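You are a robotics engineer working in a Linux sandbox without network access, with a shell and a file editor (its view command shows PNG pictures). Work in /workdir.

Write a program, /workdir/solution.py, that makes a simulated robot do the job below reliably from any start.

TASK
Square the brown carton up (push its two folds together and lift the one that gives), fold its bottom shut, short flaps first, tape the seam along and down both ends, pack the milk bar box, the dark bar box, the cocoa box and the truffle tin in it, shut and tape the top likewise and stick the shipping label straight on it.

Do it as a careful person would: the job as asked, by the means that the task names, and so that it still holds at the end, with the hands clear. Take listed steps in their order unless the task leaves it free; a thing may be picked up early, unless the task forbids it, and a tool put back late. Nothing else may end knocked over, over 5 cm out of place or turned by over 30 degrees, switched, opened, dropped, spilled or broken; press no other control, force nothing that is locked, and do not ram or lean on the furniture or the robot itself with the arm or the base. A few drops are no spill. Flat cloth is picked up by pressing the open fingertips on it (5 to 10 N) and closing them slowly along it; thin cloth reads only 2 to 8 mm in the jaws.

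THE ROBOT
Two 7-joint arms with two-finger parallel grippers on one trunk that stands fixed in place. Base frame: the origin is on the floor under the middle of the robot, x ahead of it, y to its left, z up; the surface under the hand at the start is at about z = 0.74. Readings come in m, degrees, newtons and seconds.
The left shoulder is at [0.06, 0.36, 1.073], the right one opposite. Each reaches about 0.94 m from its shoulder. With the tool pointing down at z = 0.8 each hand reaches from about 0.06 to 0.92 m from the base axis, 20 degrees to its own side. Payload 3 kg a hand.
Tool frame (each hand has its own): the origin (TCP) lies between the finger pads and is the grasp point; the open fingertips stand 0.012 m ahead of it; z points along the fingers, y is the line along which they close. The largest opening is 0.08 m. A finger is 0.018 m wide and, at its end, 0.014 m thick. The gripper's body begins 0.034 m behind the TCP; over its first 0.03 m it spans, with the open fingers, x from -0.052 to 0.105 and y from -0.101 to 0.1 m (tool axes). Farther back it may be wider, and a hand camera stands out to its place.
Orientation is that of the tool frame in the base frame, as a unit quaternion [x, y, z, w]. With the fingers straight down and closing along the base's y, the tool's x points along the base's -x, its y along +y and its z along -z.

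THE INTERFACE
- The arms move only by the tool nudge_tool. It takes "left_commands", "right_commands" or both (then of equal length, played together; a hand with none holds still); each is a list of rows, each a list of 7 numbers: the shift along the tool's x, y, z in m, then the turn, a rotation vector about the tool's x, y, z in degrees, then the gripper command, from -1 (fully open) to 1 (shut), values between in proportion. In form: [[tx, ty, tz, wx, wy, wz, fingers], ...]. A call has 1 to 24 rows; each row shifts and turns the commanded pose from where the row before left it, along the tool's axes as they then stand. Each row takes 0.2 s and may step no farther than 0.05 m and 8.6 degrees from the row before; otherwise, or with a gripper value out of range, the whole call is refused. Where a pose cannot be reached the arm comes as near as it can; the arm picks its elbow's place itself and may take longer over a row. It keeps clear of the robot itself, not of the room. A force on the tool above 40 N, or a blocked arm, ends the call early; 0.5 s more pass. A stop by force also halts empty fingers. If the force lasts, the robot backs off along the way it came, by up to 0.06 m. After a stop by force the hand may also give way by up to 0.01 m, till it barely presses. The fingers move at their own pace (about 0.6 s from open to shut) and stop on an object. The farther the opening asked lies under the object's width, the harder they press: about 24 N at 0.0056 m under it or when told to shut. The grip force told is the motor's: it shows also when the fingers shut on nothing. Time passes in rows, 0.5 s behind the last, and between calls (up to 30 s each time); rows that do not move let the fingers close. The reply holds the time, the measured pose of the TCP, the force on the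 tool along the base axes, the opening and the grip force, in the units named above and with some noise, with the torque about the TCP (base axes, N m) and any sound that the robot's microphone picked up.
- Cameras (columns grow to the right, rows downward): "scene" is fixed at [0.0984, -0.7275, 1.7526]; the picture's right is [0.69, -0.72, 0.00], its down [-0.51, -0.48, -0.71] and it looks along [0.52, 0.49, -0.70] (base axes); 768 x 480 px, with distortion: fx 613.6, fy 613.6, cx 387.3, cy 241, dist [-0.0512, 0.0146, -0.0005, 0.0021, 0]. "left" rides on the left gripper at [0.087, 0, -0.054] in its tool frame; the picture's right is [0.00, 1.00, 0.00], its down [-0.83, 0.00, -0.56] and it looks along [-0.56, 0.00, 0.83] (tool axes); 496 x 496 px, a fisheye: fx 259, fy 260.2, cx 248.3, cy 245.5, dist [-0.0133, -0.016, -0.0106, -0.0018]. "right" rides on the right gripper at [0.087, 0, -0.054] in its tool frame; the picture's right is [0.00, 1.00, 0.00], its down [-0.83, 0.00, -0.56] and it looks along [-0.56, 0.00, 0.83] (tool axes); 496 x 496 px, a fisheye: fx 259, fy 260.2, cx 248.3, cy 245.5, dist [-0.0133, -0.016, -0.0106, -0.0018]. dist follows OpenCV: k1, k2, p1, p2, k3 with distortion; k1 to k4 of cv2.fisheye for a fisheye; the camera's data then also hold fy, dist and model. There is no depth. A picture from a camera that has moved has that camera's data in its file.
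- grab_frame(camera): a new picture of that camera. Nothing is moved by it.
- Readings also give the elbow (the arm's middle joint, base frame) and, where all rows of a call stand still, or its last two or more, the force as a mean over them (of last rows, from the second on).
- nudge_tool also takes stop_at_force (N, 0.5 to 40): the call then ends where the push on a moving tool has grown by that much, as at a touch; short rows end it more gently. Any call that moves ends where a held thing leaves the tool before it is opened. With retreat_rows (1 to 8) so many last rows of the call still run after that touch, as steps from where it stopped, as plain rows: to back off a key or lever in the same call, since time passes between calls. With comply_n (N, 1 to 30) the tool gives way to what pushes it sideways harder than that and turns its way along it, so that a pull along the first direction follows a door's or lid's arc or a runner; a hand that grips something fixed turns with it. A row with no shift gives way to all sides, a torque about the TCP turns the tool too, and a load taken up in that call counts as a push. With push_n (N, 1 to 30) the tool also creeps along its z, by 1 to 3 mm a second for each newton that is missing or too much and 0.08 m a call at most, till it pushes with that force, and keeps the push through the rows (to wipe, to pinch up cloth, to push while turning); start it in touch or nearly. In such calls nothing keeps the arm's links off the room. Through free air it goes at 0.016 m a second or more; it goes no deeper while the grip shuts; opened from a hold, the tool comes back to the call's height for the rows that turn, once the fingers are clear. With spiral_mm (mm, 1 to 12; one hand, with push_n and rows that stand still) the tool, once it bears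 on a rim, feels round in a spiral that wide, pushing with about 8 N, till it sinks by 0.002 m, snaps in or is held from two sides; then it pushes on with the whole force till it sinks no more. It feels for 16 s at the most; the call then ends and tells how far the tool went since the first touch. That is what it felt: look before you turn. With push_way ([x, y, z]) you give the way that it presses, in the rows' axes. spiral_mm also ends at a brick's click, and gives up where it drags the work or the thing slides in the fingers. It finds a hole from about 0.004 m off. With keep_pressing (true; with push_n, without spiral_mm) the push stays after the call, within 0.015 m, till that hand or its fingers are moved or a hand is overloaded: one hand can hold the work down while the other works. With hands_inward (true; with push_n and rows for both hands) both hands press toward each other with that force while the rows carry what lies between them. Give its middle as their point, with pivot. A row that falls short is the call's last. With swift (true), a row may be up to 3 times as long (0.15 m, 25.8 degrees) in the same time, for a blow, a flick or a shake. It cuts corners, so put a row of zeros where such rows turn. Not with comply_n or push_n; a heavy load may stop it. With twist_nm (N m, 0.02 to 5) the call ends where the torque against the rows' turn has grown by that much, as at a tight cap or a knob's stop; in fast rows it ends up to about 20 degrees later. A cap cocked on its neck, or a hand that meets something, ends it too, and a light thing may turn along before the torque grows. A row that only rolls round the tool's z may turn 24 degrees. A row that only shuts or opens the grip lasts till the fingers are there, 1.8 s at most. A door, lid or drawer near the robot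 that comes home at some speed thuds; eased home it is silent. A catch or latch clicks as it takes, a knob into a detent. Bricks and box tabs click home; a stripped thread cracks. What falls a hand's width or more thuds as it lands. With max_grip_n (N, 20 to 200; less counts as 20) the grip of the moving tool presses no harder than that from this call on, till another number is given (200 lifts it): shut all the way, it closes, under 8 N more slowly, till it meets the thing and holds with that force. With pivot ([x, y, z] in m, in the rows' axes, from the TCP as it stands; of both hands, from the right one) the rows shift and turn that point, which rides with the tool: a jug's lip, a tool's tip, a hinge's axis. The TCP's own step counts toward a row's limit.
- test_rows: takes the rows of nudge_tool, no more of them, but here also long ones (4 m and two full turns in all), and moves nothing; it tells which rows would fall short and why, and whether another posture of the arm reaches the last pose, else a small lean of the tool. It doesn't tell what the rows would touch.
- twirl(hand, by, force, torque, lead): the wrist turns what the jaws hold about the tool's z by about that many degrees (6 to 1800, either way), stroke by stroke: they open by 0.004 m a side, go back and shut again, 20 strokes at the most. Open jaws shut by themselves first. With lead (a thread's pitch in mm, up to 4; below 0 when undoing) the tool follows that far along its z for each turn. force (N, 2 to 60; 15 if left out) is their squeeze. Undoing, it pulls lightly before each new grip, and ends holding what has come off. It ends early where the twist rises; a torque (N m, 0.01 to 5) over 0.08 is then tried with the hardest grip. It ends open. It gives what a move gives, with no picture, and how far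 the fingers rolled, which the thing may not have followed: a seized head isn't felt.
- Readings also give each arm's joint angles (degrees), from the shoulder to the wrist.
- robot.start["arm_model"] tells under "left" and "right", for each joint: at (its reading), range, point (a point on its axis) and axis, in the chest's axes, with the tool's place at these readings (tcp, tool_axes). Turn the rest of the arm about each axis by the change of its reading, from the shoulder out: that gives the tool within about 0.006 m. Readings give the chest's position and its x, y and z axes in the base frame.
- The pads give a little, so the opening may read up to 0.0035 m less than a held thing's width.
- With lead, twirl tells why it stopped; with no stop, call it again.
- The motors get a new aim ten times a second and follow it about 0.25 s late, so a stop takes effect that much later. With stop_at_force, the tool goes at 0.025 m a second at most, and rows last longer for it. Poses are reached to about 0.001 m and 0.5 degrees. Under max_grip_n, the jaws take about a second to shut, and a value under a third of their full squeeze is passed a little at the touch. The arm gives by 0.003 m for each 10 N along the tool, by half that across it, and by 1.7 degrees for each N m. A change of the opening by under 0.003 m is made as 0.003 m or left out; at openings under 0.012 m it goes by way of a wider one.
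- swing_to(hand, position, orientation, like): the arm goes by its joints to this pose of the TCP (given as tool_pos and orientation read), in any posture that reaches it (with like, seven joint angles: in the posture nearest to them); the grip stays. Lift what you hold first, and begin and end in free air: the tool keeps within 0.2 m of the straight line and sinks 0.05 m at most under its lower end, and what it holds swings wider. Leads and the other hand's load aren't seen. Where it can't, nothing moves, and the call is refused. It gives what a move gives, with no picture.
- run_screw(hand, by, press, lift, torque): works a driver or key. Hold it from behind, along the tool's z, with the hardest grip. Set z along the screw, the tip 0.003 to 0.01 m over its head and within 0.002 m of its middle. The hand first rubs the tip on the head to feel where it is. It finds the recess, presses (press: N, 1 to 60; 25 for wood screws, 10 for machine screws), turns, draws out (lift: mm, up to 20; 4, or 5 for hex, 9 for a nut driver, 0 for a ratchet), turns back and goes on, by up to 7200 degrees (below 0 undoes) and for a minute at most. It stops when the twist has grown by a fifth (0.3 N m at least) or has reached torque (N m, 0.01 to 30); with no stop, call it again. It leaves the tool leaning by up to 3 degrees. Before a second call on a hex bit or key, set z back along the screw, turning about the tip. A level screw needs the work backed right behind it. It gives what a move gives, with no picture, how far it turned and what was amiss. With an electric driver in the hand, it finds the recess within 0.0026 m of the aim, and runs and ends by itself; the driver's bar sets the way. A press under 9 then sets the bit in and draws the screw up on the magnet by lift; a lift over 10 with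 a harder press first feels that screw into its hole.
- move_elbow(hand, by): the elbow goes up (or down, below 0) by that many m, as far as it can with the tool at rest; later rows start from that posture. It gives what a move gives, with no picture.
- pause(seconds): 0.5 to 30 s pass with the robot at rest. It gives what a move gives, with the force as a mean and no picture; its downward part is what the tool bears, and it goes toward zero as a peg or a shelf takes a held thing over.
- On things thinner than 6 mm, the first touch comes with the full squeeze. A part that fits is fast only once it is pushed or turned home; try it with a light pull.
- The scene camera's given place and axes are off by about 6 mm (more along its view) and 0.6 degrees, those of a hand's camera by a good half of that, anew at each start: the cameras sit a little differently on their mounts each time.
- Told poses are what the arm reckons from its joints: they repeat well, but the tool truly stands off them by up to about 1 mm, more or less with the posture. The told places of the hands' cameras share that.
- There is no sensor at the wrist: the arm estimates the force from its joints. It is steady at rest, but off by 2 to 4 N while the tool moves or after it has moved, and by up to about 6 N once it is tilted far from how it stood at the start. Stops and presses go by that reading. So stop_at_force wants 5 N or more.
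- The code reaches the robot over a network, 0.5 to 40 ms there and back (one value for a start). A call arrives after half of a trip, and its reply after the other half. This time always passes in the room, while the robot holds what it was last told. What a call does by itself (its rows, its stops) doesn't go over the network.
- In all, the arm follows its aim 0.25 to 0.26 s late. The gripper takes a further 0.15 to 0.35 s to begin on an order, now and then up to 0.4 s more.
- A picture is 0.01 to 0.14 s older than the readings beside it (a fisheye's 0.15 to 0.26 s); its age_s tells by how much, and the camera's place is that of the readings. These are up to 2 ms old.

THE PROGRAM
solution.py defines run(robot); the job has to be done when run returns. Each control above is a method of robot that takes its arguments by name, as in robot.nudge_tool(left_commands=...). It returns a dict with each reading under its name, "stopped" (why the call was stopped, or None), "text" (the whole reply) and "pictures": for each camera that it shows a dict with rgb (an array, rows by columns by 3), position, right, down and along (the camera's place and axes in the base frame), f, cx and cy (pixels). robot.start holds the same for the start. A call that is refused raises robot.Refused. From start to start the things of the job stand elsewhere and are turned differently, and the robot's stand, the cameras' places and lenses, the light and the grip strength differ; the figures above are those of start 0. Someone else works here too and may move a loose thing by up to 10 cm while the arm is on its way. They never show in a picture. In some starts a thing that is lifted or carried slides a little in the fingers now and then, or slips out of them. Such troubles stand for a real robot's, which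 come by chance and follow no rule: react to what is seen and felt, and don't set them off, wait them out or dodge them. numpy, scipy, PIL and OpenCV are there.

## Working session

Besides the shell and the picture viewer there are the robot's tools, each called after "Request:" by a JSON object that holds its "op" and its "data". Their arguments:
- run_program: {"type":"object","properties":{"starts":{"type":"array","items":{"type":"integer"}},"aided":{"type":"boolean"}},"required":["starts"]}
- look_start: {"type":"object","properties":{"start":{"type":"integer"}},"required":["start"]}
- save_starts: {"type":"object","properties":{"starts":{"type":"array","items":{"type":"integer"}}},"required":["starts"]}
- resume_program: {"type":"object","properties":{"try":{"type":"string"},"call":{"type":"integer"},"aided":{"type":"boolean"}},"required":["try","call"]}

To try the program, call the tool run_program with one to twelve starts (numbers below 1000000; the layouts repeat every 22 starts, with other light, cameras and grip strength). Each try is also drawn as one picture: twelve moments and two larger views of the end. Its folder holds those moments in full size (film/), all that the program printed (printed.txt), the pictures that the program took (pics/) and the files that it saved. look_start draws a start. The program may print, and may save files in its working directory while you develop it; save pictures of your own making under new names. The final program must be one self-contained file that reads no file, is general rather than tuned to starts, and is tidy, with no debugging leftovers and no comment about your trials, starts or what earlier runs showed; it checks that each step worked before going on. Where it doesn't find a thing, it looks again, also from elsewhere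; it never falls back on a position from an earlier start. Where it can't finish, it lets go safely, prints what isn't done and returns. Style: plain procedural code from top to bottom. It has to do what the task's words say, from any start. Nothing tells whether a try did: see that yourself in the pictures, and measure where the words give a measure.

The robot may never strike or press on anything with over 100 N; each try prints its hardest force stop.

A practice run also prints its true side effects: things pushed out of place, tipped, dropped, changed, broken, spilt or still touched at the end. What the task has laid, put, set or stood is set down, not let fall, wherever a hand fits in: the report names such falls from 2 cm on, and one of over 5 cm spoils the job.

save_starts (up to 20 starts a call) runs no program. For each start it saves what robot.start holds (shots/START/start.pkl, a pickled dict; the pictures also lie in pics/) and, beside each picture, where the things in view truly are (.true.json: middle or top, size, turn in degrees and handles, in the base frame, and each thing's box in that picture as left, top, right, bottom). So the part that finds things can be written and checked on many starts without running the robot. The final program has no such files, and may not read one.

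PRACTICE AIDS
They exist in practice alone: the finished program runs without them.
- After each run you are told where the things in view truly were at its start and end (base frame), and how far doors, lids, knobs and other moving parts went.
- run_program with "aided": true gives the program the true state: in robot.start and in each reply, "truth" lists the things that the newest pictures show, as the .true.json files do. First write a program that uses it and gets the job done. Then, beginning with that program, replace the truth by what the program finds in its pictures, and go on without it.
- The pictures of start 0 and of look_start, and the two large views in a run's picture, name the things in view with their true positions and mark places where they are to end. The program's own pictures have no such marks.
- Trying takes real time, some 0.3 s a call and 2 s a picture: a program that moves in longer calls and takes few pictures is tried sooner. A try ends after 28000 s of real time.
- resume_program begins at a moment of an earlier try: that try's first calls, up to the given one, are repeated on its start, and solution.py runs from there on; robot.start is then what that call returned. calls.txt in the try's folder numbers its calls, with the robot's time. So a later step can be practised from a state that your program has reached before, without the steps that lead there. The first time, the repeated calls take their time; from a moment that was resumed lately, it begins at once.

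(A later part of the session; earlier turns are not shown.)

```bash
cd /workdir; sed -n 400,760p src/job.py
```

```text
            set_jaws(right=0.05)
    go_one('right', backed(S['aim']['right'], 0.06))
    return False


def pull_gun():
    """Drag a gun that the jaws cannot get at, under the fingertips, to the open part of the table."""
    def press(spot):
        R = rot(Z, yaw) @ rot(Y, pitch) @ axes(-Z, Y)
        return vec(*spot, TABLE + 0.057 + 0.009 * sin(pitch)) - 0.012 * R[:, 2], R

    start = placed(gun_frame(*S['gun']), vec(0.035, -0.003, 0))[:2]
    for pitch, yaw in grid((0, 20, 40, 52, 62), (180, 90, 0)):
        if is_free(press(start)):
            break
    else:
        raise Trouble('the tape gun lies where it cannot be taken')
    log('pull', start, pitch, yaw)  # DEV
    S['jaws']['right'] = 0.004
    travel('right', above(backed(press(start), 0.06)))
    go_one('right', shifted(press(start), 0.012 * Z), step=0.03)
    if not go_one('right', shifted(press(start), -0.012 * Z), touch=6):
        height = S['at']['right'][0][2] - 0.007
        goal = vec(0.725 + 0.055 * cos(S['gun'][0][2]), -0.58 + 0.03 * sin(S['gun'][0][2]))
        way = start, np.minimum(start, (0.84, -0.56)), goal
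        go_one('right', *[at_height(press(spot), height) for spot in way], step=0.01)
        log('pulled', dev('right'))  # DEV
        S['gun'] = S['gun'][0] + np.r_[goal - start, 0], S['gun'][1]


def right_gun():
    """Lift a gun that lies amiss by its butt, so that it swings down between the pads, and tip it over its nose onto its plate.

    False if the hand cannot get at the butt."""
    def grasp(way, pitch):
        return vec(-0.138, -0.016, 0.002 * face), axes(vec(sin(pitch), 0, -face * cos(pitch)), way * Y)

    def tipping(slope):
        nose = vec(0.1535, -0.016, np.interp(slope, [20, 50], [0.003, -0.003]))
        lean = np.interp(slope, [5, 45], [0, 55 - pitch])
        return on(upright(RIGHTING_PLACE), (nose + rot(Y, slope) @ vec(-0.2915, 0, 0.028), axes(vec(sin(lean), 0, -cos(lean)), way * Y)))

    place, face = S['gun']
    for pitch, way in grid((0, 25, -25), (face, -face)):
        pose = on(gun_frame(place, face), grasp(way, pitch))
        if is_free(pose) and posture('right', shifted(pose, 0.3 * Z), 0.4) is not None:
            break
    else:
        return False
    if grip_gun(grasp(way, pitch)):
        go_one('right', shifted(S['aim']['right'], 0.3 * Z), step=0.02)
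        travel('right', shifted(tipping(85), 0.035 * Z))
        hang_off()  # DEV
        go_one('right', *[tipping(slope) for slope in span(85, 0, 3)], step=0.02)
        hang_off()  # DEV
        S['gun'] = RIGHTING_PLACE, 1
        release('right')
    return True


def take_gun():
    for _ in range(7):
        look_at_gun()
        place, face = S['gun']
        apart = S['lying'] or place[1] < -0.52
        if apart and face > 0 and is_free(gun_grasp(place)):
            if grip_gun(GUN_GRASP):
                go_one('right', shifted(S['aim']['right'], 0.03 * Z), step=0.01)
                expect(holds('right', 0.0215), 'the tape gun has slipped')
                return
        elif not (apart and right_gun()):
            pull_gun()
    raise Trouble('the tape gun could not be taken')


def carry_gun(pose, like=None):
    """Bring the gun over or under a pose of the hand, keeping it low over the table."""
    hull = (brick((-0.153, -0.063, -0.029), (0.153, 0.063, 0.029)) - GUN_GRASP[0]) @ GUN_GRASP[1]
    way = [S['aim']['right']] + route('right', pose, like)[0]
    way = [blend(a, b, k) for a, b in zip(way, way[1:]) for k in (0.5, 1)]
    go_one('right', *[at_height(pose, TABLE + 0.03 - (hull @ pose[1][2]).min()) for pose in way], step=0.03)


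def lay_gun(place):
    carry_gun(gun_grasp(place))
    set_down('right', gun_grasp(place))
    S['gun'] = place, 1
    look_at_gun()
    expect(S['gun'][1] > 0 and near(S['gun'][0], place, 0.03, 20), 'the tape gun does not lie where it should')


def check_gun():
    """The left hand looks whether the handle is still at its place between the right pads."""
    def shape(x):
        p, R = on(GUN_GRASP, (vec(x[0], 0, x[1]), rot(Y, x[2])))
        return [placed(S['at']['right'], (gun_handle() - p) @ R)]

    travel('left', camera_pose(shape(np.zeros(3))[0].mean(0), -45, 60, 0.33))
    slide, support = fit([picture('left')], 'red', shape, np.zeros(3), vec(0.01, 0.01, 5))
    log('sits', (slide * [1e3, 1e3, 1]).round(1), 'q%.2f' % support)  # DEV
    expect(support > 0.5 and np.linalg.norm(slide[:2]) < 0.009 and abs(slide[2]) < 6, 'the tape gun has slid in the jaws')


def roller_pose(run, slope, press):
    """The hand's pose with the roller pressed on the seam, run from the far top edge, the nose down by slope."""
    radius = 0.012 - press
    far, near = np.clip(run / CORNER, 0, 1) * 90, np.clip((run - CORNER - SEAM) / CORNER, 0, 1) * 90
    along = np.clip(run - CORNER, 0, SEAM)
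    down = max(-run, run - 2 * CORNER - SEAM, 0)
    roller = vec(SEAM / 2 - along + radius * cos(far + near), 0, 0.0528 - down + radius * sin(far + near))
    R = rot(Y, slope) @ rot(X, 90)
    return on(on(box_frame(), (roller - R @ vec(0.1415, -0.0505, 0), R)), GUN_GRASP)


def roll_on(stretch, start, end, slope, press, most, more):
    """Roll over a stretch, and again with more press until its tape is heard to run; returns the press to go on with."""
    for trial in np.arange(press, most + 1e-4, more):
        S['heard'] = ''
        go_one('right', roller_pose(start, slope, trial), roller_pose(end, slope, trial), step=0.004)
        S['bare'] -= set(range(stretch, stretch + S['heard'].count('rip')))
        if stretch not in S['bare']:
            S.setdefault('rolls', []).append('%.0f%s' % (trial * 1000, '*' * (S['heard'].count('rip') - 1) + 'S' * ('snap' in S['heard'])))  # DEV
            return trial
    S.setdefault('rolls', []).append('-')  # DEV
    return press


def run_tape():
    """The left hand holds the flaps shut while the right runs the gun up the far wall, along the seam and down."""
    frame = box_frame()

    def end_hold(height):
        return on(frame, (vec(-0.08, 0, height) + rot(Y, -25) @ vec(0, 0, 0.0158), rot(Y, -25) @ axes(-Z, Y)))

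    def side_hold(height, out=0.05):
        R = rot(X, -35) @ axes(-Z, X)
        return on(frame, (vec(-0.03, out, height + 0.005) - 0.012 * R[:, 2], R))

    ready = roller_pose(-0.049, 78, -0.025)
    aside = shifted(ready, frame[1] @ vec(-0.03, -0.2, 0.04))
    carry_gun(aside, GUN_POSTURE)
    travel('right', aside, like=GUN_POSTURE)
    go_one('right', shifted(ready, frame[1] @ vec(0, -0.1, 0)), ready, step=0.03)
    settle('right')
    S['jaws']['left'] = 0.06
    check_gun()
    travel('left', end_hold(0.15))
    go_one('left', end_hold(0.11))
    go_one('left', end_hold(0.052), step=0.008)
    S['jaws']['left'] = 0.03
    go_one('left', end_hold(0.052), end_hold(0.047), step=0.001)
    log('hold', dev('left'))  # DEV
    gun_off()  # DEV
    press = 0.006
    for i, (start, end) in enumerate(reversed(END_STRETCHES)):
        press = roll_on(i, -end, -start, 78, press, 0.024, 0.003)
    go_one('right', *[roller_pose(run, 78, -0.001) for run in span(-0.004, CORNER + 0.002, 0.003)], step=0.004)
    press = 0.001
    marks = CORNER + np.linspace(0, SEAM, 13)
    for i, (start, end) in enumerate(zip(marks, marks[1:])):
        press = roll_on(3 + i, start + 0.005, end - 0.005, 70, press, 0.0115, 0.0015)
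        if i == 3:
            go_one('left', end_hold(0.075), step=0.01)
            S['jaws']['left'] = 0.06
            go_one('left', shifted(end_hold(0.08), 0.1 * frame[1][:, 1]), side_hold(0.08, 0.09), side_hold(0.06))
            go_one('left', side_hold(0.043), step=0.004)
            log('side hold', dev('left'))  # DEV
    edge = CORNER + SEAM
    go_one('right', *[roller_pose(edge - 0.004, slope, -0.002) for slope in span(70, 6, 4)])
    go_one('right', *[roller_pose(run, 6, -0.002) for run in span(edge, edge + CORNER + 0.003, 0.003)])
    press = 0.002
    for i, (start, end) in enumerate(edge + CORNER + END_STRETCHES):
        press = roll_on(15 + i, start, end, 6, press, 0.016, 0.002)
    gun_off()  # DEV
    S['heard'] = ''
    end -= 0.004
    go_one('right', *[roller_pose(end, slope, 0.003) for slope in span(6, 30, 4)])
    for slope in span(34, 58, 4):
        go_one('right', roller_pose(end, slope, 0.003), turn=4)
        if 'snap' in S['heard']:
            break
    log('cut', slope, S['heard'], ' '.join(S.pop('rolls')))  # DEV
    away = roller_pose(end, slope, -0.02)
    go_one('right', away, shifted(away, 0.08 * Z), step=0.02)
    go_one('left', side_hold(0.07), step=0.01)
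    stand_by('left')
    go_one('right', shifted(roller_pose(edge, 70, -0.06), frame[1] @ vec(0.05, -0.2, 0)), shifted(aside, -0.06 * Y))


def tape_seam():
    take_gun()
    if S['bare']:
        run_tape()
    lay_gun(S['gun_home'] if S['box']['floored'] else gun_parking())
    look_at_carton(flaps=vec(90, 90, 90, 90))
    S['bare'] = S['bare'] & {0, 1, 2} | bare_stretches(picture('left'))
    expect(not S['bare'] and S['box']['flaps'][2:].min() > 75, 'the tape does not hold all along')


# ---------------------------------------------------------------- turning the carton over

def turn_over():
    """Clamp the long walls between both hands' fingertips and roll the carton onto its taped bottom."""
    start = S['box']['place']

    def clamp(angle, press=0.004, lift=0.02, tilt=None):
        place = start + (TURNED_PLACE - start) * angle / 180
        height = 0.1136 * sin(angle) + max(0.126 * cos(angle), -0.053 * cos(angle)) + lift
        frame = on(upright(place, TABLE + height), (np.zeros(3), rot(Y, angle)))
        tilt = np.interp(angle, [20, 160], [10, -10]) if tilt is None else tilt
        pair = []
        for side in (1, -1):
            z, x = -side * cos(tilt) * Y - sin(tilt) * Z, side * sin(tilt) * Y - cos(tilt) * Z
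            edge = 0.009 * np.sign(tilt)
            tip = vec(0, side * (0.0785 - press), edge - 0.008) + edge * x
            pair.append(on(frame, (tip - 0.012 * z, axes(z, np.cross(z, x)))))
        return pair

    wide = clamp(0, -0.03, 0)
    S['jaws'].update(left=0.08, right=0.08)
    for hand, pose, like in zip(HANDS, wide, ((18, 60, 13, 66, 61, 68, -119), (-9, 22, 2, 128, 89, 61, -147))):
        travel(hand, shifted(backed(pose, 0.02), 0.2 * Z), like=like)
    go_both(wide)
    go_both(clamp(0, lift=0), step=0.004)
    log('clamp', dev('left'), dev('right'))  # DEV
    go_both(clamp(0), step=0.005)
    go_both(*[clamp(angle) for angle in span(0, 180, 4.5)])
    go_both(*[clamp(180, tilt=tilt) for tilt in span(-10, -25, 2)])
    go_both(clamp(180, lift=0.001, tilt=-25), step=0.004)
    go_both(clamp(180, -0.02, 0.001, -25), step=0.005)
    go_both([backed(S['aim'][hand], 0.04) for hand in HANDS])
    S['ceiling'] = 0.2
    look_at_carton(place=TURNED_PLACE, floored=True, flaps=vec(0, 0, 0, 0))
    expect(near(S['box']['place'], TURNED_PLACE, 0.035, 9), 'the carton has not come along')


def open_top():
    """Bring the carton to where the left hand can fill it and bend its top flaps outward."""
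    def pair(angle, out=0.0):
        return [flap_push(side, angle, lean, 0.055, out, -1) for side, lean in ((-X, 22), (X, 0))]

    pinch_long_flaps()
    slide_by_flaps(PACK_PLACE, S['box']['a'])
    splay_long_flaps(vec(62, 80))
    look_at_carton()
    approach(pair(0, 0.012), 0.05)
    go_both(pair(0, 0.012), step=0.02)
    go_both(*[pair(angle) for angle in span(0, -90, 6)])
    go_both(*[pair(angle) for angle in span(-90, -30, 10)])
    look_at_carton(flaps=np.r_[-44, -44, S['box']['flaps'][2:]])
    expect(S['box']['flaps'].max() < -18, 'a top flap is in the way')


# ---------------------------------------------------------------- the goods

GOOD_TINTS = {'milk bar box': 'green', 'dark bar box': 'blue', 'cocoa box': 'orange', 'truffle tin': 'red'}
GOODS = tuple(GOOD_TINTS)
# How each is packed: the grasp's pitch and place on it, then its place, droop and roll in the carton.
PACKING = {'milk bar box': (29, -0.021, 0.034, vec(0.061, -0.016, 0.0072), 13, 18),
           'dark bar box': (29, -0.021, 0.034, vec(-0.061, -0.016, 0.0072), 13, -18),
           'cocoa box': (34, -0.031, 0.034, vec(0, -0.011, 0.0036), 24, 0),
           'truffle tin': (20, 0.0, 0.031, vec(0, -0.007, 0.0396), 0, 0)}


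def half_size(name):
    return vec(0.0285, 0.0285, 0.0185) if 'tin' in name else vec(0.045, 0.026, 0.018)


def block(low, high, pitch=0.012):
    """Points all over the faces of a block."""
    grid = np.stack(np.meshgrid(*[span(a, b, pitch) for a, b in zip(low, high)]), -1).reshape(-1, 3)
    return grid[((grid == low) | (grid == high)).any(1)]


def hand_points(opening):
    parts = [block((-0.02, -0.101, -0.1), (0.02, 0.101, -0.034), 0.02), block((-0.052, -0.016, -0.078), (-0.028, 0.016, -0.042)),
             block((0.069, -0.013, -0.082), (0.105, 0.013, -0.048)), block((-0.045, -0.045, -0.2), (0.045, 0.045, -0.107), 0.03)]
    for z in span(-0.034, 0.012, 0.008):
        out = opening / 2 + np.interp(z, [-0.02, -0.006, 0.012], [0.026, 0.017, 0.014])
        parts.append([(x, side * y, z) for x in (-0.01, 0.01) for y in (opening / 2, out) for side in (1, -1)])
    return np.vstack(parts)


def clearance(points, solids):
    """The least distance of the points from the solids, each a frame with half sizes."""
    least = 1.0
    for (p, R), half in solids:
        over = np.abs((points - p) @ R) - half
        least = min(least, (np.linalg.norm(np.maximum(over, 0), axis=1) + np.minimum(over.max(1), 0)).min())
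    return least


def solids_near(name, goods, carton):
    """What the hand has to keep clear of at a good: the other goods, the feeder and the open carton."""
    solids = [(upright(place, TABLE + 0.018), half_size(other)) for other, place in goods.items() if other != name]
    label = upright(S['label'])
    solids += [(shifted(label, label[1] @ vec(0.026, 0, 0.0375)), vec(0.06, 0.06, 0.0375)),
               (shifted(label, 0.07 * Z), vec(0.06, 0.04, 0.008))]
    if carton is not None:
        frame = upright(carton)
        solids += [(shifted(frame, 0.053 * Z), vec(0.114, 0.079, 0.053)),
                   (shifted(frame, 0.138 * Z), vec(0.112, 0.116, 0.034)), (shifted(frame, 0.13 * Z), vec(0.168, 0.076, 0.03))]
    return solids


def grasp_on(pitch, along, height, roll=0, yaw=0):
    return on((np.zeros(3), rot(Z, yaw)), (vec(along, 0, height), rot(X, roll) @ rot(Y, -pitch) @ np.diag([1.0, -1, -1])))


def grasp_yaws(name):
    return range(0, 360, 20 if 'tin' in name else 180)


def packing_grasps(name):
    return [grasp_on(*PACKING[name][:3], yaw=yaw) for yaw in grasp_yaws(name)]


def moving_grasps(name):
    return [grasp_on(pitch, along, height, roll, yaw) for height, roll in ((0.027, 0), (0.034, 0), (0.034, 9), (0.034, -9))
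            for pitch in (0, 25) for along in ((0,) if 'tin' in name else (0, -0.02, 0.02)) for yaw in grasp_yaws(name)]


def grasp_room(name, pose, solids):
    points = hand_points(2 * half_size(name)[1] + 0.016) @ pose[1].T + pose[0]
    return clearance(np.vstack([points, points + 0.04 * Z, points + 0.09 * Z]), solids)


def best_grasp(name, place, grasps, solids, margin=0.0):
    """The grasp with the most room and the least twist of the wrist that the left arm reaches, or None."""
    poses = [on(upright(place), grasp) for grasp in grasps]
    rooms = [min(grasp_room(name, pose, solids), 0.012) for pose in poses]
    for i in sorted(range(len(grasps)), key=lambda i: (-rooms[i], abs(natural('left', poses[i])[6] + 30) // 50)):
        if rooms[i] > 0.003 + margin and all(posture('left', shifted(poses[i], up * Z), 1 + 30 * margin) is not None for up in (0, 0.22)):
            return grasps[i]
    return None


def outline(name, place):
    half = half_size(name)
    frame = upright(place)
    return block((-half[0], -half[1], 0.017), (half[0], half[1], 0.019)) @ frame[1].T + frame[0]


def lies_well(name, goods, margin=0.0):
    """Is this good out of the way of the work on the carton, and can it be taken for packing?"""
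    return (outline(name, goods[name])[:, 1].min() > 2 * margin
            and best_grasp(name, goods[name], packing_grasps(name), solids_near(name, goods, PACK_PLACE), margin) is not None)


def obstacles(name, carton):
    """What a good has to keep clear of: the carton, flat while its place is None, and all that the hand has to."""
    flat = [(on(upright(S['lying'][0]), (vec(0, -0.075, 0.018), np.eye(3))), vec(0.127, 0.185, 0.02))] if carton is None else []
    return solids_near(name, S['goods'], carton) + flat


def fits(name, place, solids, gap):
    points, (front, left) = outline(name, place), S['edges']
    return points[:, 0].min() > front + 0.01 and points[:, 1].max() < left - 0.01 and clearance(points, solids) > gap


def free_place(name, grasp, carton):
```

```bash
cd /workdir; sed -n 760,1100p src/job.py; cat src/devlog.py src/devrun.py src/devvision.py src/x3.py src/x6.py
```

```text
def free_place(name, grasp, carton):
    """The nearest place where this good, held by this grasp, can be set down and lies well."""
    goods, (front, left) = S['goods'], S['edges']
    solids = obstacles(name, carton)
    others = [other for other in goods if other != name and lies_well(other, goods)]
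    places = [vec(x, y, goods[name][2] + yaw) for x in span(front + 0.04, 0.86, 0.025) for y in span(0.06, left - 0.04, 0.025)
              for yaw in range(-150, 181, 30)]
    for place in sorted(places, key=lambda p: np.linalg.norm(p[:2] - goods[name][:2]) + 4e-4 * abs(p[2] - goods[name][2])):
        after = {**goods, name: place}
        if (fits(name, place, solids, 0.02) and grasp_room(name, on(upright(place), grasp), solids) > 0.005
                and lies_well(name, after, 0.007) and best_grasp(name, place, [grasp], solids) is not None
                and all(lies_well(other, after) for other in others)):
            return place
    return None


def slide_out(name, carton):
    """Drag a good that the jaws cannot get round, under the fingertips, to where they can."""
    start, solids = S['goods'][name], obstacles(name, carton)
    gap = min(0.006, clearance(outline(name, start), solids) - 0.001)
    points = hand_points(0.02)
    presses = [grasp_on(0, 0, 0.048, yaw=yaw) for yaw in (90, 270)]
    for far in span(0.03, 0.12, 0.015):
        for bearing in range(0, 360, 20):
            way = [start + k * vec(cos(bearing), sin(bearing), 0) for k in span(0, far, 0.015)]
            if not all(fits(name, place, solids, gap) for place in way[1:]):
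                continue
            if grasp_room_at_best(name, way[-1], solids) < 0.01:
                continue
            for press in presses:
                poses = [on(upright(place), press) for place in way]
                if (all(clearance(points @ R.T + p, solids) > 0.003 for p, R in poses)
                        and all(posture('left', pose) is not None for pose in (poses[0], poses[-1]))):
                    log('slide', name, start, '->', way[-1])  # DEV
                    S['jaws']['left'] = 0.02
                    travel('left', above(poses[0]))
                    go_one('left', shifted(poses[0], 0.015 * Z), step=0.03)
                    if not go_one('left', shifted(poses[0], -0.008 * Z), touch=6):
                        height = S['at']['left'][0][2] - 0.003
                        go_one('left', at_height(poses[0], height), at_height(poses[-1], height), step=0.008)
                    S['goods'][name] = way[-1]
                    look_at_goods(name)
                    return True
    return False


def grasp_room_at_best(name, place, solids):
    grasp = best_grasp(name, place, moving_grasps(name), solids)
    return 0 if grasp is None else grasp_room(name, on(upright(place), grasp), solids)


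def take_good(name, grasp):
    """Lift a good off the table; False if it is not where it was, or is not caught."""
    width = 2 * half_size(name)[1]
    pose = on(upright(S['goods'][name]), grasp)
    S['jaws']['left'] = width + 0.016
    travel('left', above(pose))
    go_one('left', shifted(pose, 0.04 * Z), step=0.03)
    seen = find_good([picture('left')], name, S['goods'][name])
    if near(seen, S['goods'][name], 0.008, 6):
        pose = on(upright(seen), grasp)
        if go_one('left', shifted(pose, 0.03 * Z), pose, touch=8):
            set_jaws(left=0)
            if holds('left', width):
                S['loads']['left'] = pose
                rise('left')
                expect(holds('left', width), 'the %s has slipped' % name)
                return True
            set_jaws(left=width + 0.016)
    log('missed', name, dev('left'))  # DEV
    return False


def move_good(name, carton=None):
    """Set a good down where it lies well; False if there is no way to do so now."""
    grasp = best_grasp(name, S['goods'][name], moving_grasps(name), obstacles(name, carton))
    place = None if grasp is None else free_place(name, grasp, carton)
    log('move', name, S['goods'][name], '->', place)  # DEV
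    if place is None:
        return False
    if take_good(name, grasp):
        S['goods'][name] = place
        travel('left', above(on(upright(place), grasp)))
        set_down('left', on(upright(place), grasp))
    look_at_goods(name)
    return True


def look_at_goods(*needed):
    """Find the goods on the table anew, from more than one place if the needed ones do not show at once."""
    def find(views):
        for name in unseen[:]:
            place = find_good(views, name, S['goods'][name])
            if place is not None:
                S['goods'][name] = place
                unseen.remove(name)
        return None if set(needed) & set(unseen) else True

    unseen = list(S['goods'])
    peer('left', ' or '.join('the ' + name for name in needed), [(0.71, 0.12), (0.73, 0.28), (0.8, 0.02), (0.62, 0.05)], find)


def make_room():
    """Move the goods that lie where the carton is worked on, or too near to be taken beside it."""
    look_at_goods(*GOODS)
    for _ in range(8):
        astray = [name for name in GOODS if not lies_well(name, S['goods'])]
        if not any(move_good(name) for name in astray) and not any(slide_out(name, None) for name in astray):
            break
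    log('astray', astray)  # DEV
    if not near(S['gun'][0], gun_parking(), 0.01, 5):
        take_gun()
        lay_gun(gun_parking())
    look_at_carton()


def packing_pose(name, raised):
    """The hand's pose with the good at its place in the carton; raised, it is nearer the middle and more upright."""
    pitch, along, height, spot, droop, roll = PACKING[name]
    lowest = half_size(name)[0] * sin(droop) + half_size(name)[1] * abs(sin(roll)) * cos(droop)
    spot = spot * vec(np.interp(raised, [0.01, 0.04, 0.15], [1, 0.9, 0.6]), 1, 1) + (lowest + raised - 0.0522) * Z
    R = rot(Z, -90) @ rot(Y, np.interp(raised, [0.06, 0.15], [droop, 5])) @ rot(X, np.interp(raised, [0.04, 0.15], [roll, max(roll, 3)]))
    return on(on(box_frame(), (spot, R)), grasp_on(pitch, along, height))


def stow(name):
    """Lower the good that the left hand holds into the carton."""
    over = at_height(packing_pose(name, 0.15), TABLE + 0.235)
    travel('left', (vec(0.62, 0.1, TABLE + 0.3), over[1]))
    go_one('left', over)
    expect(holds('left', 2 * half_size(name)[1]), 'the %s has slipped' % name)
    go_one('left', packing_pose(name, 0.06), step=0.02)
    ok = go_one('left', packing_pose(name, 0.04), packing_pose(name, 0.01), packing_pose(name, -0.001), touch=7)
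    high = S['at']['left'][0][2] - packing_pose(name, 0)[0][2]
    picture('left'); log('placed', name, ok, '%.1f' % (high * 1e3), dev('left'), TRUTH[name]['centre'], TRUTH[name]['tilt']); held_off(name)  # DEV
    expect(high < 0.014, 'the %s does not go down' % name)
    set_jaws(left=2 * half_size(name)[1] + 0.01)
    go_one('left', packing_pose(name, 0.04), packing_pose(name, 0.06), over, step=0.03)
    del S['loads']['left']


def lies_inside(name):
    travel('left', camera_pose(box_frame()[0], 40, 20, 0.31))
    view = picture('left')
    log('inside', name, ['%.3f' % share_inside(view, other) for other in GOODS], TRUTH[name]['centre'], TRUTH[name]['tilt'])  # DEV
    return share_inside(view, name) > (0.08 if 'cocoa' in name else 0.04)


def pack(name):
    for _ in range(6):
        if name in S['lifted'] and lies_inside(name):
            del S['goods'][name]
            look_at_carton()
            return
        look_at_goods(name)
        carton = S['box']['place']
        grasp = best_grasp(name, S['goods'][name], packing_grasps(name), solids_near(name, S['goods'], carton))
        if grasp is None:
            expect(move_good(name, carton) or slide_out(name, carton), 'the %s lies where it cannot be taken' % name)
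        elif take_good(name, grasp):
            S['lifted'].add(name)
            stow(name)
    raise Trouble('the %s could not be packed' % name)


# ---------------------------------------------------------------- the label

def label_pinch(frame, along, up, pitch):
    """The left hand's pose at the near end of the label, whose frame is given, pitched down toward it."""
    return on(frame, (vec(along, 0, up), axes(vec(cos(pitch), 0, -sin(pitch)), vec(sin(pitch), 0, cos(pitch)))))


def look_at_label():
    S['label'] = peer('left', 'the label', [(0.82, 0.1), (0.82, 0.25), (0.8, -0.02)], lambda views: find_label(views, S['label']))


def take_label():
    """Pinch the end that hangs over the feeder and peel the label off."""
    look_at_label()
    frame = upright(S['label'], TABLE + 0.075)
    S['jaws']['left'] = 0.03
    travel('left', label_pinch(frame, -0.13, 0.2, 40), like=(45, 25, -35, 118, -25, 0, -45))
    go_one('left', label_pinch(frame, -0.09, 0.007, 40))
    settle('left')
    go_one('left', label_pinch(frame, -0.051, 0.007, 40), step=0.01)
    S['jaws']['left'] = 0.018
    go_one('left', label_pinch(frame, -0.041, 0.02, 40), step=0.002)
    set_jaws(left=0)
    go_one('left', label_pinch(frame, -0.036, 0.067, 40), label_pinch(frame, -0.03, 0.12, 40), step=0.005)
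    go_one('left', label_pinch(frame, -0.06, 0.17, 40))


def stick_label():
    """Lay the label along the left long flap, pin its far end, let go of the near one and press all of it on."""
    def dab(along, height, lean=0):
        R = rot(Y, lean) @ axes(-Z, -Y)
        return on(frame, (vec(along, 0, height + 0.009 * sin(lean)) - 0.012 * R[:, 2], R))

    take_label()
    frame = on(box_frame(), (vec(0, 0.036, 0.0528), np.eye(3)))
    go_one('left', label_pinch(frame, -0.011, 0.13, 40))
    settle('left')
    go_one('left', *[label_pinch(frame, *way) for way in ((-0.011, 0.08, 40), (-0.028, 0.06, 45), (-0.039, 0.033, 50))], step=0.005)
    S['jaws']['right'] = 0.04
    travel('right', shifted(dab(0.05, 0.1, 10), -0.2 * frame[1][:, 1]))
    go_one('right', dab(0.06, 0.05, 12), dab(0.04, 0.01, 12), step=0.03)
    go_one('right', dab(0.04, -0.005, 12), step=0.003)
    set_jaws(left=0.02)
    go_one('left', label_pinch(frame, -0.055, 0.033, 50), step=0.004)
    go_one('left', label_pinch(frame, -0.09, 0.04, 50), step=0.004)
    go_one('left', shifted(label_pinch(frame, -0.1, 0.06, 50), 0.2 * frame[1][:, 1]))
    stand_by('left')
    go_one('right', dab(0.04, 0.008, 12), dab(0.03, 0.03))
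    for along in span(0.028, -0.046, 0.019):
        go_one('right', dab(along, 0.012), dab(along, -0.005), dab(along, -0.005), dab(along, 0.012), step=0.004)
    place = vec(*frame[0][:2], S['box']['place'][2])
    seen = watch('the label on the carton', frame[0], lambda views: find_stuck_label(views, place))
    log('label', seen - place, 'q%.2f' % S['support'], TRUTH['shipping label']['centre'], TRUTH['shipping label']['yaw'], TRUTH['shipping label']['foot_top_z'])  # DEV
    expect(near(seen, place, 0.02, 8), 'the label is not straight')


# ---------------------------------------------------------------- the job

def survey():
    """Each hand looks round from above its side of the table, to check its camera and to find the things."""
    go(**{hand: [at_height(S['aim'][hand], 1.08)] for hand in HANDS})
    views = {hand: [] for hand in HANDS}
    for hand, side, point in (('right', -1, vec(0.62, -0.42, 1.13)), ('left', 1, vec(0.62, 0.12, 1.13))):
        for bearing, tilt in ((0, 12), (60, 30), (-60, 30), (0, 42)):
            travel(hand, camera_pose(point, side * bearing, tilt, 0))
            views[hand].append(picture(hand))
        calibrate(views[hand], [])
    lying, S['gun'] = find_lying(views['right'] + views['left'], None, 2), find_gun(views['right'])
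    S['goods'] = {name: find_good(views['left'], name) for name in GOODS}
    flat = 'board', lambda x: lying_shape(np.r_[x, 1.5]), lying and lying[0]
    calibrate(views['right'], [flat, ('red', gun_shape(1), S['gun'] and S['gun'][0])])
    calibrate(views['left'], [flat] + [(GOOD_TINTS[name], good_shape(name), S['goods'][name]) for name in GOODS])
    S['lying'], S['edges'], S['label'] = lying or S['lying'], find_edges(views['left']), find_label(views['left'])
    if lying is None:
        look_at_carton()
    look_at_gun()
    S['gun_home'] = S['gun'][0]
    if S['label'] is None:
        look_at_label()


def bring_back():
    pinch_long_flaps()
    slide_by_flaps(SHUT_PLACE, S['box']['a'], -S['box']['flaps'][2:])
    release_flaps()
    look_at_carton()
    expect(near(S['box']['place'], SHUT_PLACE, 0.015, 6), 'the carton has not come along')


def let_go():
    """After a mishap: take both hands clear of the work, and set down what they still carry."""
    for hand in HANDS:
        pose = S['aim'][hand]
        if hand in S['loads']:
            go_one(hand, shifted(pose, 0.06 * Z), step=0.02)
        elif pose[0][2] < TABLE + S['ceiling'] + 0.03:
            set_jaws(**{hand: S['jaws'][hand] or 0.04})
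            go_one(hand, backed(pose, 0.03), step=0.02)
    rise(*HANDS)
    for hand, pose in list(S['loads'].items()):
        if reading(hand, 'finger_gap') > 0.01:
            stand_by('left' if hand == 'right' else 'right')
            go_one(hand, shifted(S['aim'][hand], (pose[0][1] - S['aim'][hand][0][1]) * 0.6 * Y))
            travel(hand, above(pose))
            set_down(hand, pose)
    S['loads'] = {}


def attempt(step, *arguments):
    """Do a step; where it goes wrong, let go, look at the carton anew and try again."""
    for tries_left in reversed(range(8)):
        try:
            return step(*arguments)
        except Trouble as trouble:
            print('%s: %s' % (step.__name__, trouble))
            dev_trouble()  # DEV
            let_go()
            expect(tries_left, trouble)
            look_at_carton()


def run(robot):
    S.update(robot=robot, chest=vec(*robot.start['chest position']), at={}, heard='', jaws=dict(left=0.08, right=0.08), loads={},
             mounts={hand: (np.zeros(3), np.eye(3)) for hand in HANDS}, greys={}, ceiling=0.08, lifted=set(), lying=(None, 2),
             box={'place': STANDING_PLACE, 'a': 50, 'floored': False, 'flaps': np.zeros(4)})
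    robot.start.setdefault('arm_model', MODEL)  # DEV
    S['model'] = {hand: {key: np.array(value) for key, value in robot.start['arm_model'][hand].items()} for hand in HANDS}
    note(robot.start)
    S['aim'] = dict(S['at'])
    job = [('finding the things', survey), ('making room', make_room),
           ('opening the carton', erect), ('squaring it up', set_square),
           ('folding the short bottom flaps', fold_short_flaps), ('folding the long bottom flaps', fold_long_flaps),
           ('taping the bottom', tape_seam), ('turning the carton over', turn_over), ('opening its top', open_top),
           *[('packing the ' + name, pack, name) for name in GOODS],
           ('folding the short top flaps', fold_short_flaps), ('sliding the carton back', bring_back),
           ('folding the long top flaps', fold_long_flaps), ('taping the top', tape_seam), ('sticking the label on', stick_label)]
    for i, (_, *step) in enumerate(job):
        if not dev_step(i, job): continue  # DEV
        try:
            attempt(*step)
        except Trouble as trouble:
            print('Stopped, since %s. Not done: %s.' % (trouble, ', '.join(what for what, *_ in job[i:])))
            return
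    dev_step(len(job), job)  # DEV
    print('The carton is packed, taped and labelled.')

np.set_printoptions(precision=3, suppress=True, linewidth=170)


class Truth(dict):
    def __missing__(self, key):
        return dict(centre=[0, 0, 0], yaw=0, tilt=0, foot_top_z=0, now=0)


TRUTH = Truth()


def log_reply(r):
    for t in r.get('truth', []) or []:
        old = TRUTH.get(t['name'])
        if old and t['name'] in GOODS + ('red tape gun', 'brown carton', 'label feeder') and not S['loads'] and np.linalg.norm(vec(*t['centre']) - old['centre']) > 0.012 and abs(t['centre'][2] - old['centre'][2]) < 0.003:
            log('MOVED', t['name'], old['centre'], old.get('yaw'), t['centre'], t.get('yaw'))
        TRUTH[t['name']] = dict(t, t=S['reply']['time_s'])
    S['calls'] = S.get('calls', 0) + 1
    for l in r['text'].split('\n'):
        if 'out of reach' in l or l.startswith('stopped') or ('heard' in l and 'rip' not in l):
            if 'as was asked' not in l: log('>>', l[:170])
    for h in HANDS:
        if h + '_joint angles' in r and 'model' in S:
            q = np.array(r[h + '_joint angles']); rg = S['model'][h]['range']
            m = np.minimum(q - rg[:, 0], rg[:, 1] - q)
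            key = (h, int(np.argmin(m)), S.get('phase'))
            if m.min() < 6 and key not in S.setdefault('warned', set()):
                S['warned'].add(key); log('LIMIT', h, np.round(q).astype(int).tolist())


def log(*a):
    with open('log.txt', 'a') as fh:
        print('#%d' % (S['calls'] - 1), *a, file=fh)


def tflaps():
    t = S['reply']['time_s']
    sh = lambda n: ''.join('K' if w == 'back' else w[0].upper() for w in n.split()[2:4])
    return ' '.join('%s=%.0f' % (sh(n), v['now']) for n, v in sorted(TRUTH.items()) if 'now' in v and t - v['t'] < 3 and 'KW' != sh(n) != 'RW')


def dev(h, R=np.eye(3)):
    p, Q = S['aim'][h]
    return 'dp%s dr%s F%s g%.1f/%.0f' % (np.round(R.T @ (S['at'][h][0] - p) * 1000, 1), np.round(R.T @ Q @ turn_between(Q, S['at'][h][1]), 1), np.round(R.T @ reading(h, 'force')).astype(int), reading(h, 'finger_gap') * 1e3, reading(h, 'finger_force'))


def dev_step(i, job):
    import pickle
    if RESUME and i == 0:
        S['first'], state = pickle.loads(RESUME)
        first = S['first']; S.update(state['S']); TRUTH.update(state['T']); S['first'] = first
    if i < S.get('first', 0) or i > LAST:
        return False
    S['phase'] = i
    keep = {k: v for k, v in S.items() if k not in ('robot', 'reply', 'at', 'model', 'warned')}
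    pickle.dump((i, {'S': keep, 'T': dict(TRUTH)}), open('state%02d.pkl' % i, 'wb'))
    log('=== step', i, job[i][0] if i < len(job) else 'end', 't=%.0f' % S['reply']['time_s'])
    return i < LAST


def dev_trouble():
    import traceback
    log('TROUBLE', ' < '.join('%s:%d' % (f.name, f.lineno) for f in traceback.extract_tb(__import__('sys').exc_info()[2])[::-1]), __import__('sys').exc_info()[1])
    log(dev('left'), reading('left', 'joint angles').astype(int), dev('right'), reading('right', 'joint angles').astype(int))
    if TRUTH:
        call('grab_frame', camera='scene')
        log(tflaps(), {n[:5]: (t['centre'], t.get('yaw'), t.get('tilt')) for n, t in TRUTH.items() if n in GOODS + ('red tape gun', 'brown carton')})


def gun_off():
    if TRUTH:
        picture('right')
        t = TRUTH['red tape gun']; p, R = on(S['at']['right'], (-GUN_GRASP[1].T @ GUN_GRASP[0], GUN_GRASP[1].T))
        log('gun off', (R.T @ (t['centre'] - p) * 1e3).round(1), (R.T @ (t['handles'][0] - p) * 1e3 + (94, 16, 0)).round(1), 'g%.1f' % (reading('right', 'finger_gap') * 1e3))


def held_off(name):
    if TRUTH:
        g = grasp_on(*PACKING[name][:3]); p, R = on(S['at']['left'], (g[1].T @ (half_size(name)[2] * Z - g[0]), g[1].T))
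        log('held off', (R.T @ (TRUTH[name]['centre'] - p) * 1e3).round(1), 'tilt %.0f true %.0f' % (math.degrees(math.acos(R[2, 2])), TRUTH[name]['tilt']))


def hang_off():
    if TRUTH:
        call('grab_frame', camera='scene'); t = TRUTH['red tape gun']
        d = unit(vec(*t['centre']) - t['handles'][0])
        log('hang', S['at']['right'][0], 'dir', d, 'tilt', t['tilt'], 'yaw', t['yaw'], 'handle-tcp %.1f' % (1e3 * np.linalg.norm(t['handles'][0] - S['at']['right'][0])), 'age %.0f' % (S['reply']['time_s'] - t['t']), dev('right'))


def keep_shot(hand, shot):
    import pickle
    meta = {k: v for k, v in shot.items() if k != 'rgb'}
    with open('rec.pkl', 'ab') as fh:
        pickle.dump(dict(meta, rgb=shot['rgb'], hand=hand, tool=S['at'][hand], jaws=float(reading(hand, 'finger_gap')), truth=dict(TRUTH), t=S['reply']['time_s'],
                         call=S['calls'] - 1, phase=S.get('phase'), state={k: v for k, v in S.items() if k in ('box', 'goods', 'gun', 'label', 'lying', 'edges', 'mounts', 'at')}), fh)


def true_place(f, a):
    T = TRUTH
    if f == 'find_lying' and TRUTH['brown carton left wall']['now'] < 20:
        l, k = vec(*T['brown carton left wall']['centre']), vec(*T['brown carton back wall']['centre'])
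        d = unit((l - k)[:2])
        return vec(*(k[:2] + d * 0.1499), math.degrees(math.atan2(-d[0], d[1])))
    if f == 'find_box':
        t, k = T['brown carton'], T['brown carton back wall']
        return vec(*((vec(*t['centre']) + vec(*k['centre'])) / 2)[:2], t['yaw'])
    t = T[{'find_lying': 'brown carton', 'find_gun': 'red tape gun', 'find_label': 'shipping label'}.get(f) or a[1]]
    return vec(*t['centre'][:2], t['yaw'] + 90 * (f in ('find_lying', 'find_label')))


def checked(f):
    def g(*a):
        r = f(*a)
        n = f.__name__
        name = a[1][:5] if n == 'find_good' else n[5:]
        if r is None:
            log(name, 'NOT SEEN q%.2f' % S['support'])
            return r
        x = r['place'] if n == 'find_box' else r[0] if n in ('find_lying', 'find_gun') else r
        more = ' a%.0f %s' % (r['a'], r['flaps'].round().astype(int)) if n == 'find_box' else ' a%.0f' % r[1] if n == 'find_lying' else ' face %d' % r[1] if n == 'find_gun' else ''
        try:
            e = (x - true_place(n, a)) * vec(1e3, 1e3, 1) if TRUTH else np.zeros(3)
            e[2] = 0 if 'truf' in name else (e[2] + 90) % 180 - 90
            if n == 'find_box':
                w = ['right top', 'left top', 'back top', 'front top'] if r['floored'] else ['left bottom', 'right bottom', 'back bottom', 'front bottom']
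                more += ' true a%.0f %s' % (180 - TRUTH['brown carton back wall']['now'], [round(TRUTH.get('brown carton %s flap' % k, {}).get('now', 999)) for k in w])
        except (KeyError, ValueError):
            e = np.zeros(3)
        if n != 'find_good' or np.abs(e).max() > 3.5 or S['support'] < 0.65:
            log('%s (%.3f %.3f %.0f) e(%.1f %.1f %.1f) q%.2f%s' % (name, *x, *e, S['support'], more))
        return r
    return g


find_lying, find_box, find_good, find_gun, find_label = map(checked, (find_lying, find_box, find_good, find_gun, find_label))


_dev_step = dev_step


def dev_step(i, job):
    r = _dev_step(i, job)
    if r and i == S.get('first'):
        S['aim'] = dict(S['at']); S['jaws'] = {h: round(float(reading(h, 'finger_gap')), 3) for h in HANDS}; S['loads'] = {}
        if not isinstance(S['gun'], tuple):
            S['gun'] = S['gun'], 1
        S['bare'] = set(range(18)); S.setdefault('gun_home', S['gun'][0])
    return r


def erect():
    flat = vec(0.645, -0.206, 9.0)
    flat = find_lying([picture(hand) for hand in HANDS], flat, 2)[0]
    S['aim'] = dict(S['at'])
    F = rot(Z, flat[2])
    def lg(tag):
        call('grab_frame', camera='scene')
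        log(tag, 'L', dev('left', F)[:-7], 'R', dev('right', F)[:-7], 'LW', TRUTH['brown carton left wall']['now'], 'tilt', TRUTH['brown carton']['tilt'], TRUTH['brown carton']['centre'])

    def popping(a):
        left, right = fold_poses(flat, a, apart=-np.interp(a, [8, 26], [0.0165, 0.002]), below=0.007)
        return shifted(left, -0.0007 * Z), right

    def low(apart):
        left, right = fold_poses(flat, 0, apart=apart)
        return shifted(left, -0.0007 * Z), shifted(right, 0.001 * Z)
    go_both(fold_poses(flat, 0, apart=0.012, raised=0.01), step=0.01)
    go_both(low(0.012), low(0), step=0.003); lg('low')
    go_both(popping(2), step=0.002); lg('pop')
    for a in span(2, 26, 2.2)[1:]:
        go_both(popping(a - 1.1), popping(a)); lg('a%.0f' % a)
```

```bash
cd /workdir; ls runs | tail -30; cat runs/079*/*/log.txt 2>/dev/null || find runs/079* -name log.txt | xargs cat; cat /tmp/ed1.py; cat dev/sumry.sh
```

```text
072_start4
073_start4
074_start1
074_start11
074_start12
074_start13
074_start15
074_start16
074_start17
074_start18
074_start19
074_start3
074_start4
074_start6
075_start6
076_start16
077_start16
078_start10
078_start11
078_start12
078_start13
078_start14
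078_start15
078_start16
078_start2
078_start4
078_start5
078_start7
078_start9
079_start7
#61 === step 2 opening the carton t=134
#61 MOVED brown carton [0.66, -0.052, 0.742] -94.0 [0.645, -0.206, 0.742] -81.0
#65 lying (0.645 -0.205 9) e(0.1 0.9 0.1) q0.75 a2
#68 low L dp[0.3 0.8 0.7] dr[ 0.   0.  -0.2] F[1 4 3]  R dp[-0.3  0.   0.5] dr[ 0.   0.3 -0. ] F[ 2 -1  0]  LW 2.0 tilt 0 [0.645, -0.206, 0.742]
#70 pop L dp[ 5.3 13.2  0.6] dr[ 0.7  0.  -0.3] F[ 1 33 10]  R dp[ -2.4 -17.2   2. ] dr[-0.9  0.3 -0.6] F[  1 -31   0]  LW 2.4 tilt 0 [0.645, -0.207, 0.742]
#72 a4 L dp[ 5.2 13.   0.6] dr[ 0.7  0.  -0.2] F[ 1 32 10]  R dp[ -1.7 -17.3   2.8] dr[-0.9  0.3 -0.4] F[  2 -31   0]  LW 4.9 tilt 0 [0.645, -0.207, 0.742]
#74 a6 L dp[ 5.2 12.7  0.6] dr[ 0.7  0.  -0.3] F[ 1 32 11]  R dp[ -1.8 -17.1   3.1] dr[-0.9  0.3 -0.4] F[  3 -31   1]  LW 7.2 tilt 0 [0.645, -0.207, 0.742]
#76 a9 L dp[ 5.6 12.1  0.6] dr[ 0.7  0.  -0.2] F[ 1 31 10]  R dp[ -1.7 -16.3   3.7] dr[-0.9  0.3 -0.4] F[  2 -31   2]  LW 9.7 tilt 0 [0.645, -0.207, 0.742]
#78 a11 L dp[ 4.6 10.4  0.4] dr[ 0.5 -0.  -0.2] F[ 1 27  9]  R dp[ -1.3 -14.5   3.8] dr[-0.9  0.3 -0.3] F[  0 -27   2]  LW 11.8 tilt 0 [0.645, -0.207, 0.742]
#80 a13 L dp[4.1 8.8 0.4] dr[ 0.3 -0.  -0.1] F[ 1 23  8]  R dp[ -1.  -13.    2.9] dr[-0.7  0.3 -0.3] F[  0 -23   1]  LW 13.7 tilt 0 [0.645, -0.207, 0.742]
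#82 a15 L dp[3.3 7.7 0.5] dr[ 0.3 -0.  -0. ] F[ 1 20  7]  R dp[ -0.6 -10.4   2.9] dr[-0.5  0.3 -0.3] F[  0 -20   1]  LW 15.9 tilt 0 [0.645, -0.207, 0.742]
#84 a17 L dp[3.  6.  0.5] dr[ 0.2 -0.  -0. ] F[ 1 17  6]  R dp[-0.5 -8.8  2.8] dr[-0.5  0.3 -0.2] F[  0 -18   1]  LW 17.9 tilt 0 [0.645, -0.207, 0.742]
#86 a19 L dp[1.9 5.2 0.4] dr[ 0.2 -0.  -0. ] F[ 1 13  5]  R dp[-0.7 -6.4  1.4] dr[-0.4  0.3 -0.2] F[  1 -13   0]  LW 19.7 tilt 0 [0.645, -0.206, 0.742]
#88 a22 L dp[0.8 3.6 0.3] dr[ 0.  0. -0.] F[2 9 5]  R dp[-0.1 -5.   1.1] dr[-0.2  0.3 -0.2] F[ 0 -7  1]  LW 21.7 tilt 0 [0.645, -0.206, 0.742]
#90 a24 L dp[0.9 2.4 0.3] dr[-0.1 -0.1 -0. ] F[1 6 4]  R dp[ 0.1 -3.3  0.7] dr[-0.2  0.3 -0. ] F[ 2 -7  1]  LW 22.1 tilt 1 [0.645, -0.205, 0.743]
#92 a26 L dp[1.2 2.  0.3] dr[-0.1 -0.1 -0. ] F[1 5 4]  R dp[-0.1 -2.4  1.1] dr[-0.1  0.2 -0.2] F[ 2 -6 -2]  LW 20.5 tilt 2 [0.645, -0.203, 0.746]
#92 === step 3 squaring it up t=153
import re
def sub(path, old, new, count=1):
    s=open(path).read()
    assert s.count(old)>=1, (path, old[:60])
    assert count!=1 or s.count(old)==1, ('multi', path, old[:60])
    open(path,'w').write(s.replace(old,new))
def between(path, start, end, new):
    s=open(path).read()
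    i=s.index(start); j=s.index(end,i) if end else len(s)
    open(path,'w').write(s[:i]+new+s[j:])
C,V,J=('/workdir/src/%s.py'%n for n in ('core','vision','job'))
#!/bin/bash
# summary of a batch: sumry.sh 074
for d in $(ls -d /workdir/runs/$1_* | sort -t t -k3 -n); do echo "-- $(basename $d): $(grep '=== step' $d/log.txt | tail -1)"; grep -h "TROUBLE\|>>\|MOVED\|NOT SEEN\|missed" $d/log.txt | grep -v "heard: snap$\|MOVED brown\|lying NOT SEEN\|MOVED.*0\.7[69][1-58]\]\|>> stopped" | cut -c1-${2:-200} | head -${3:-8}; done
```

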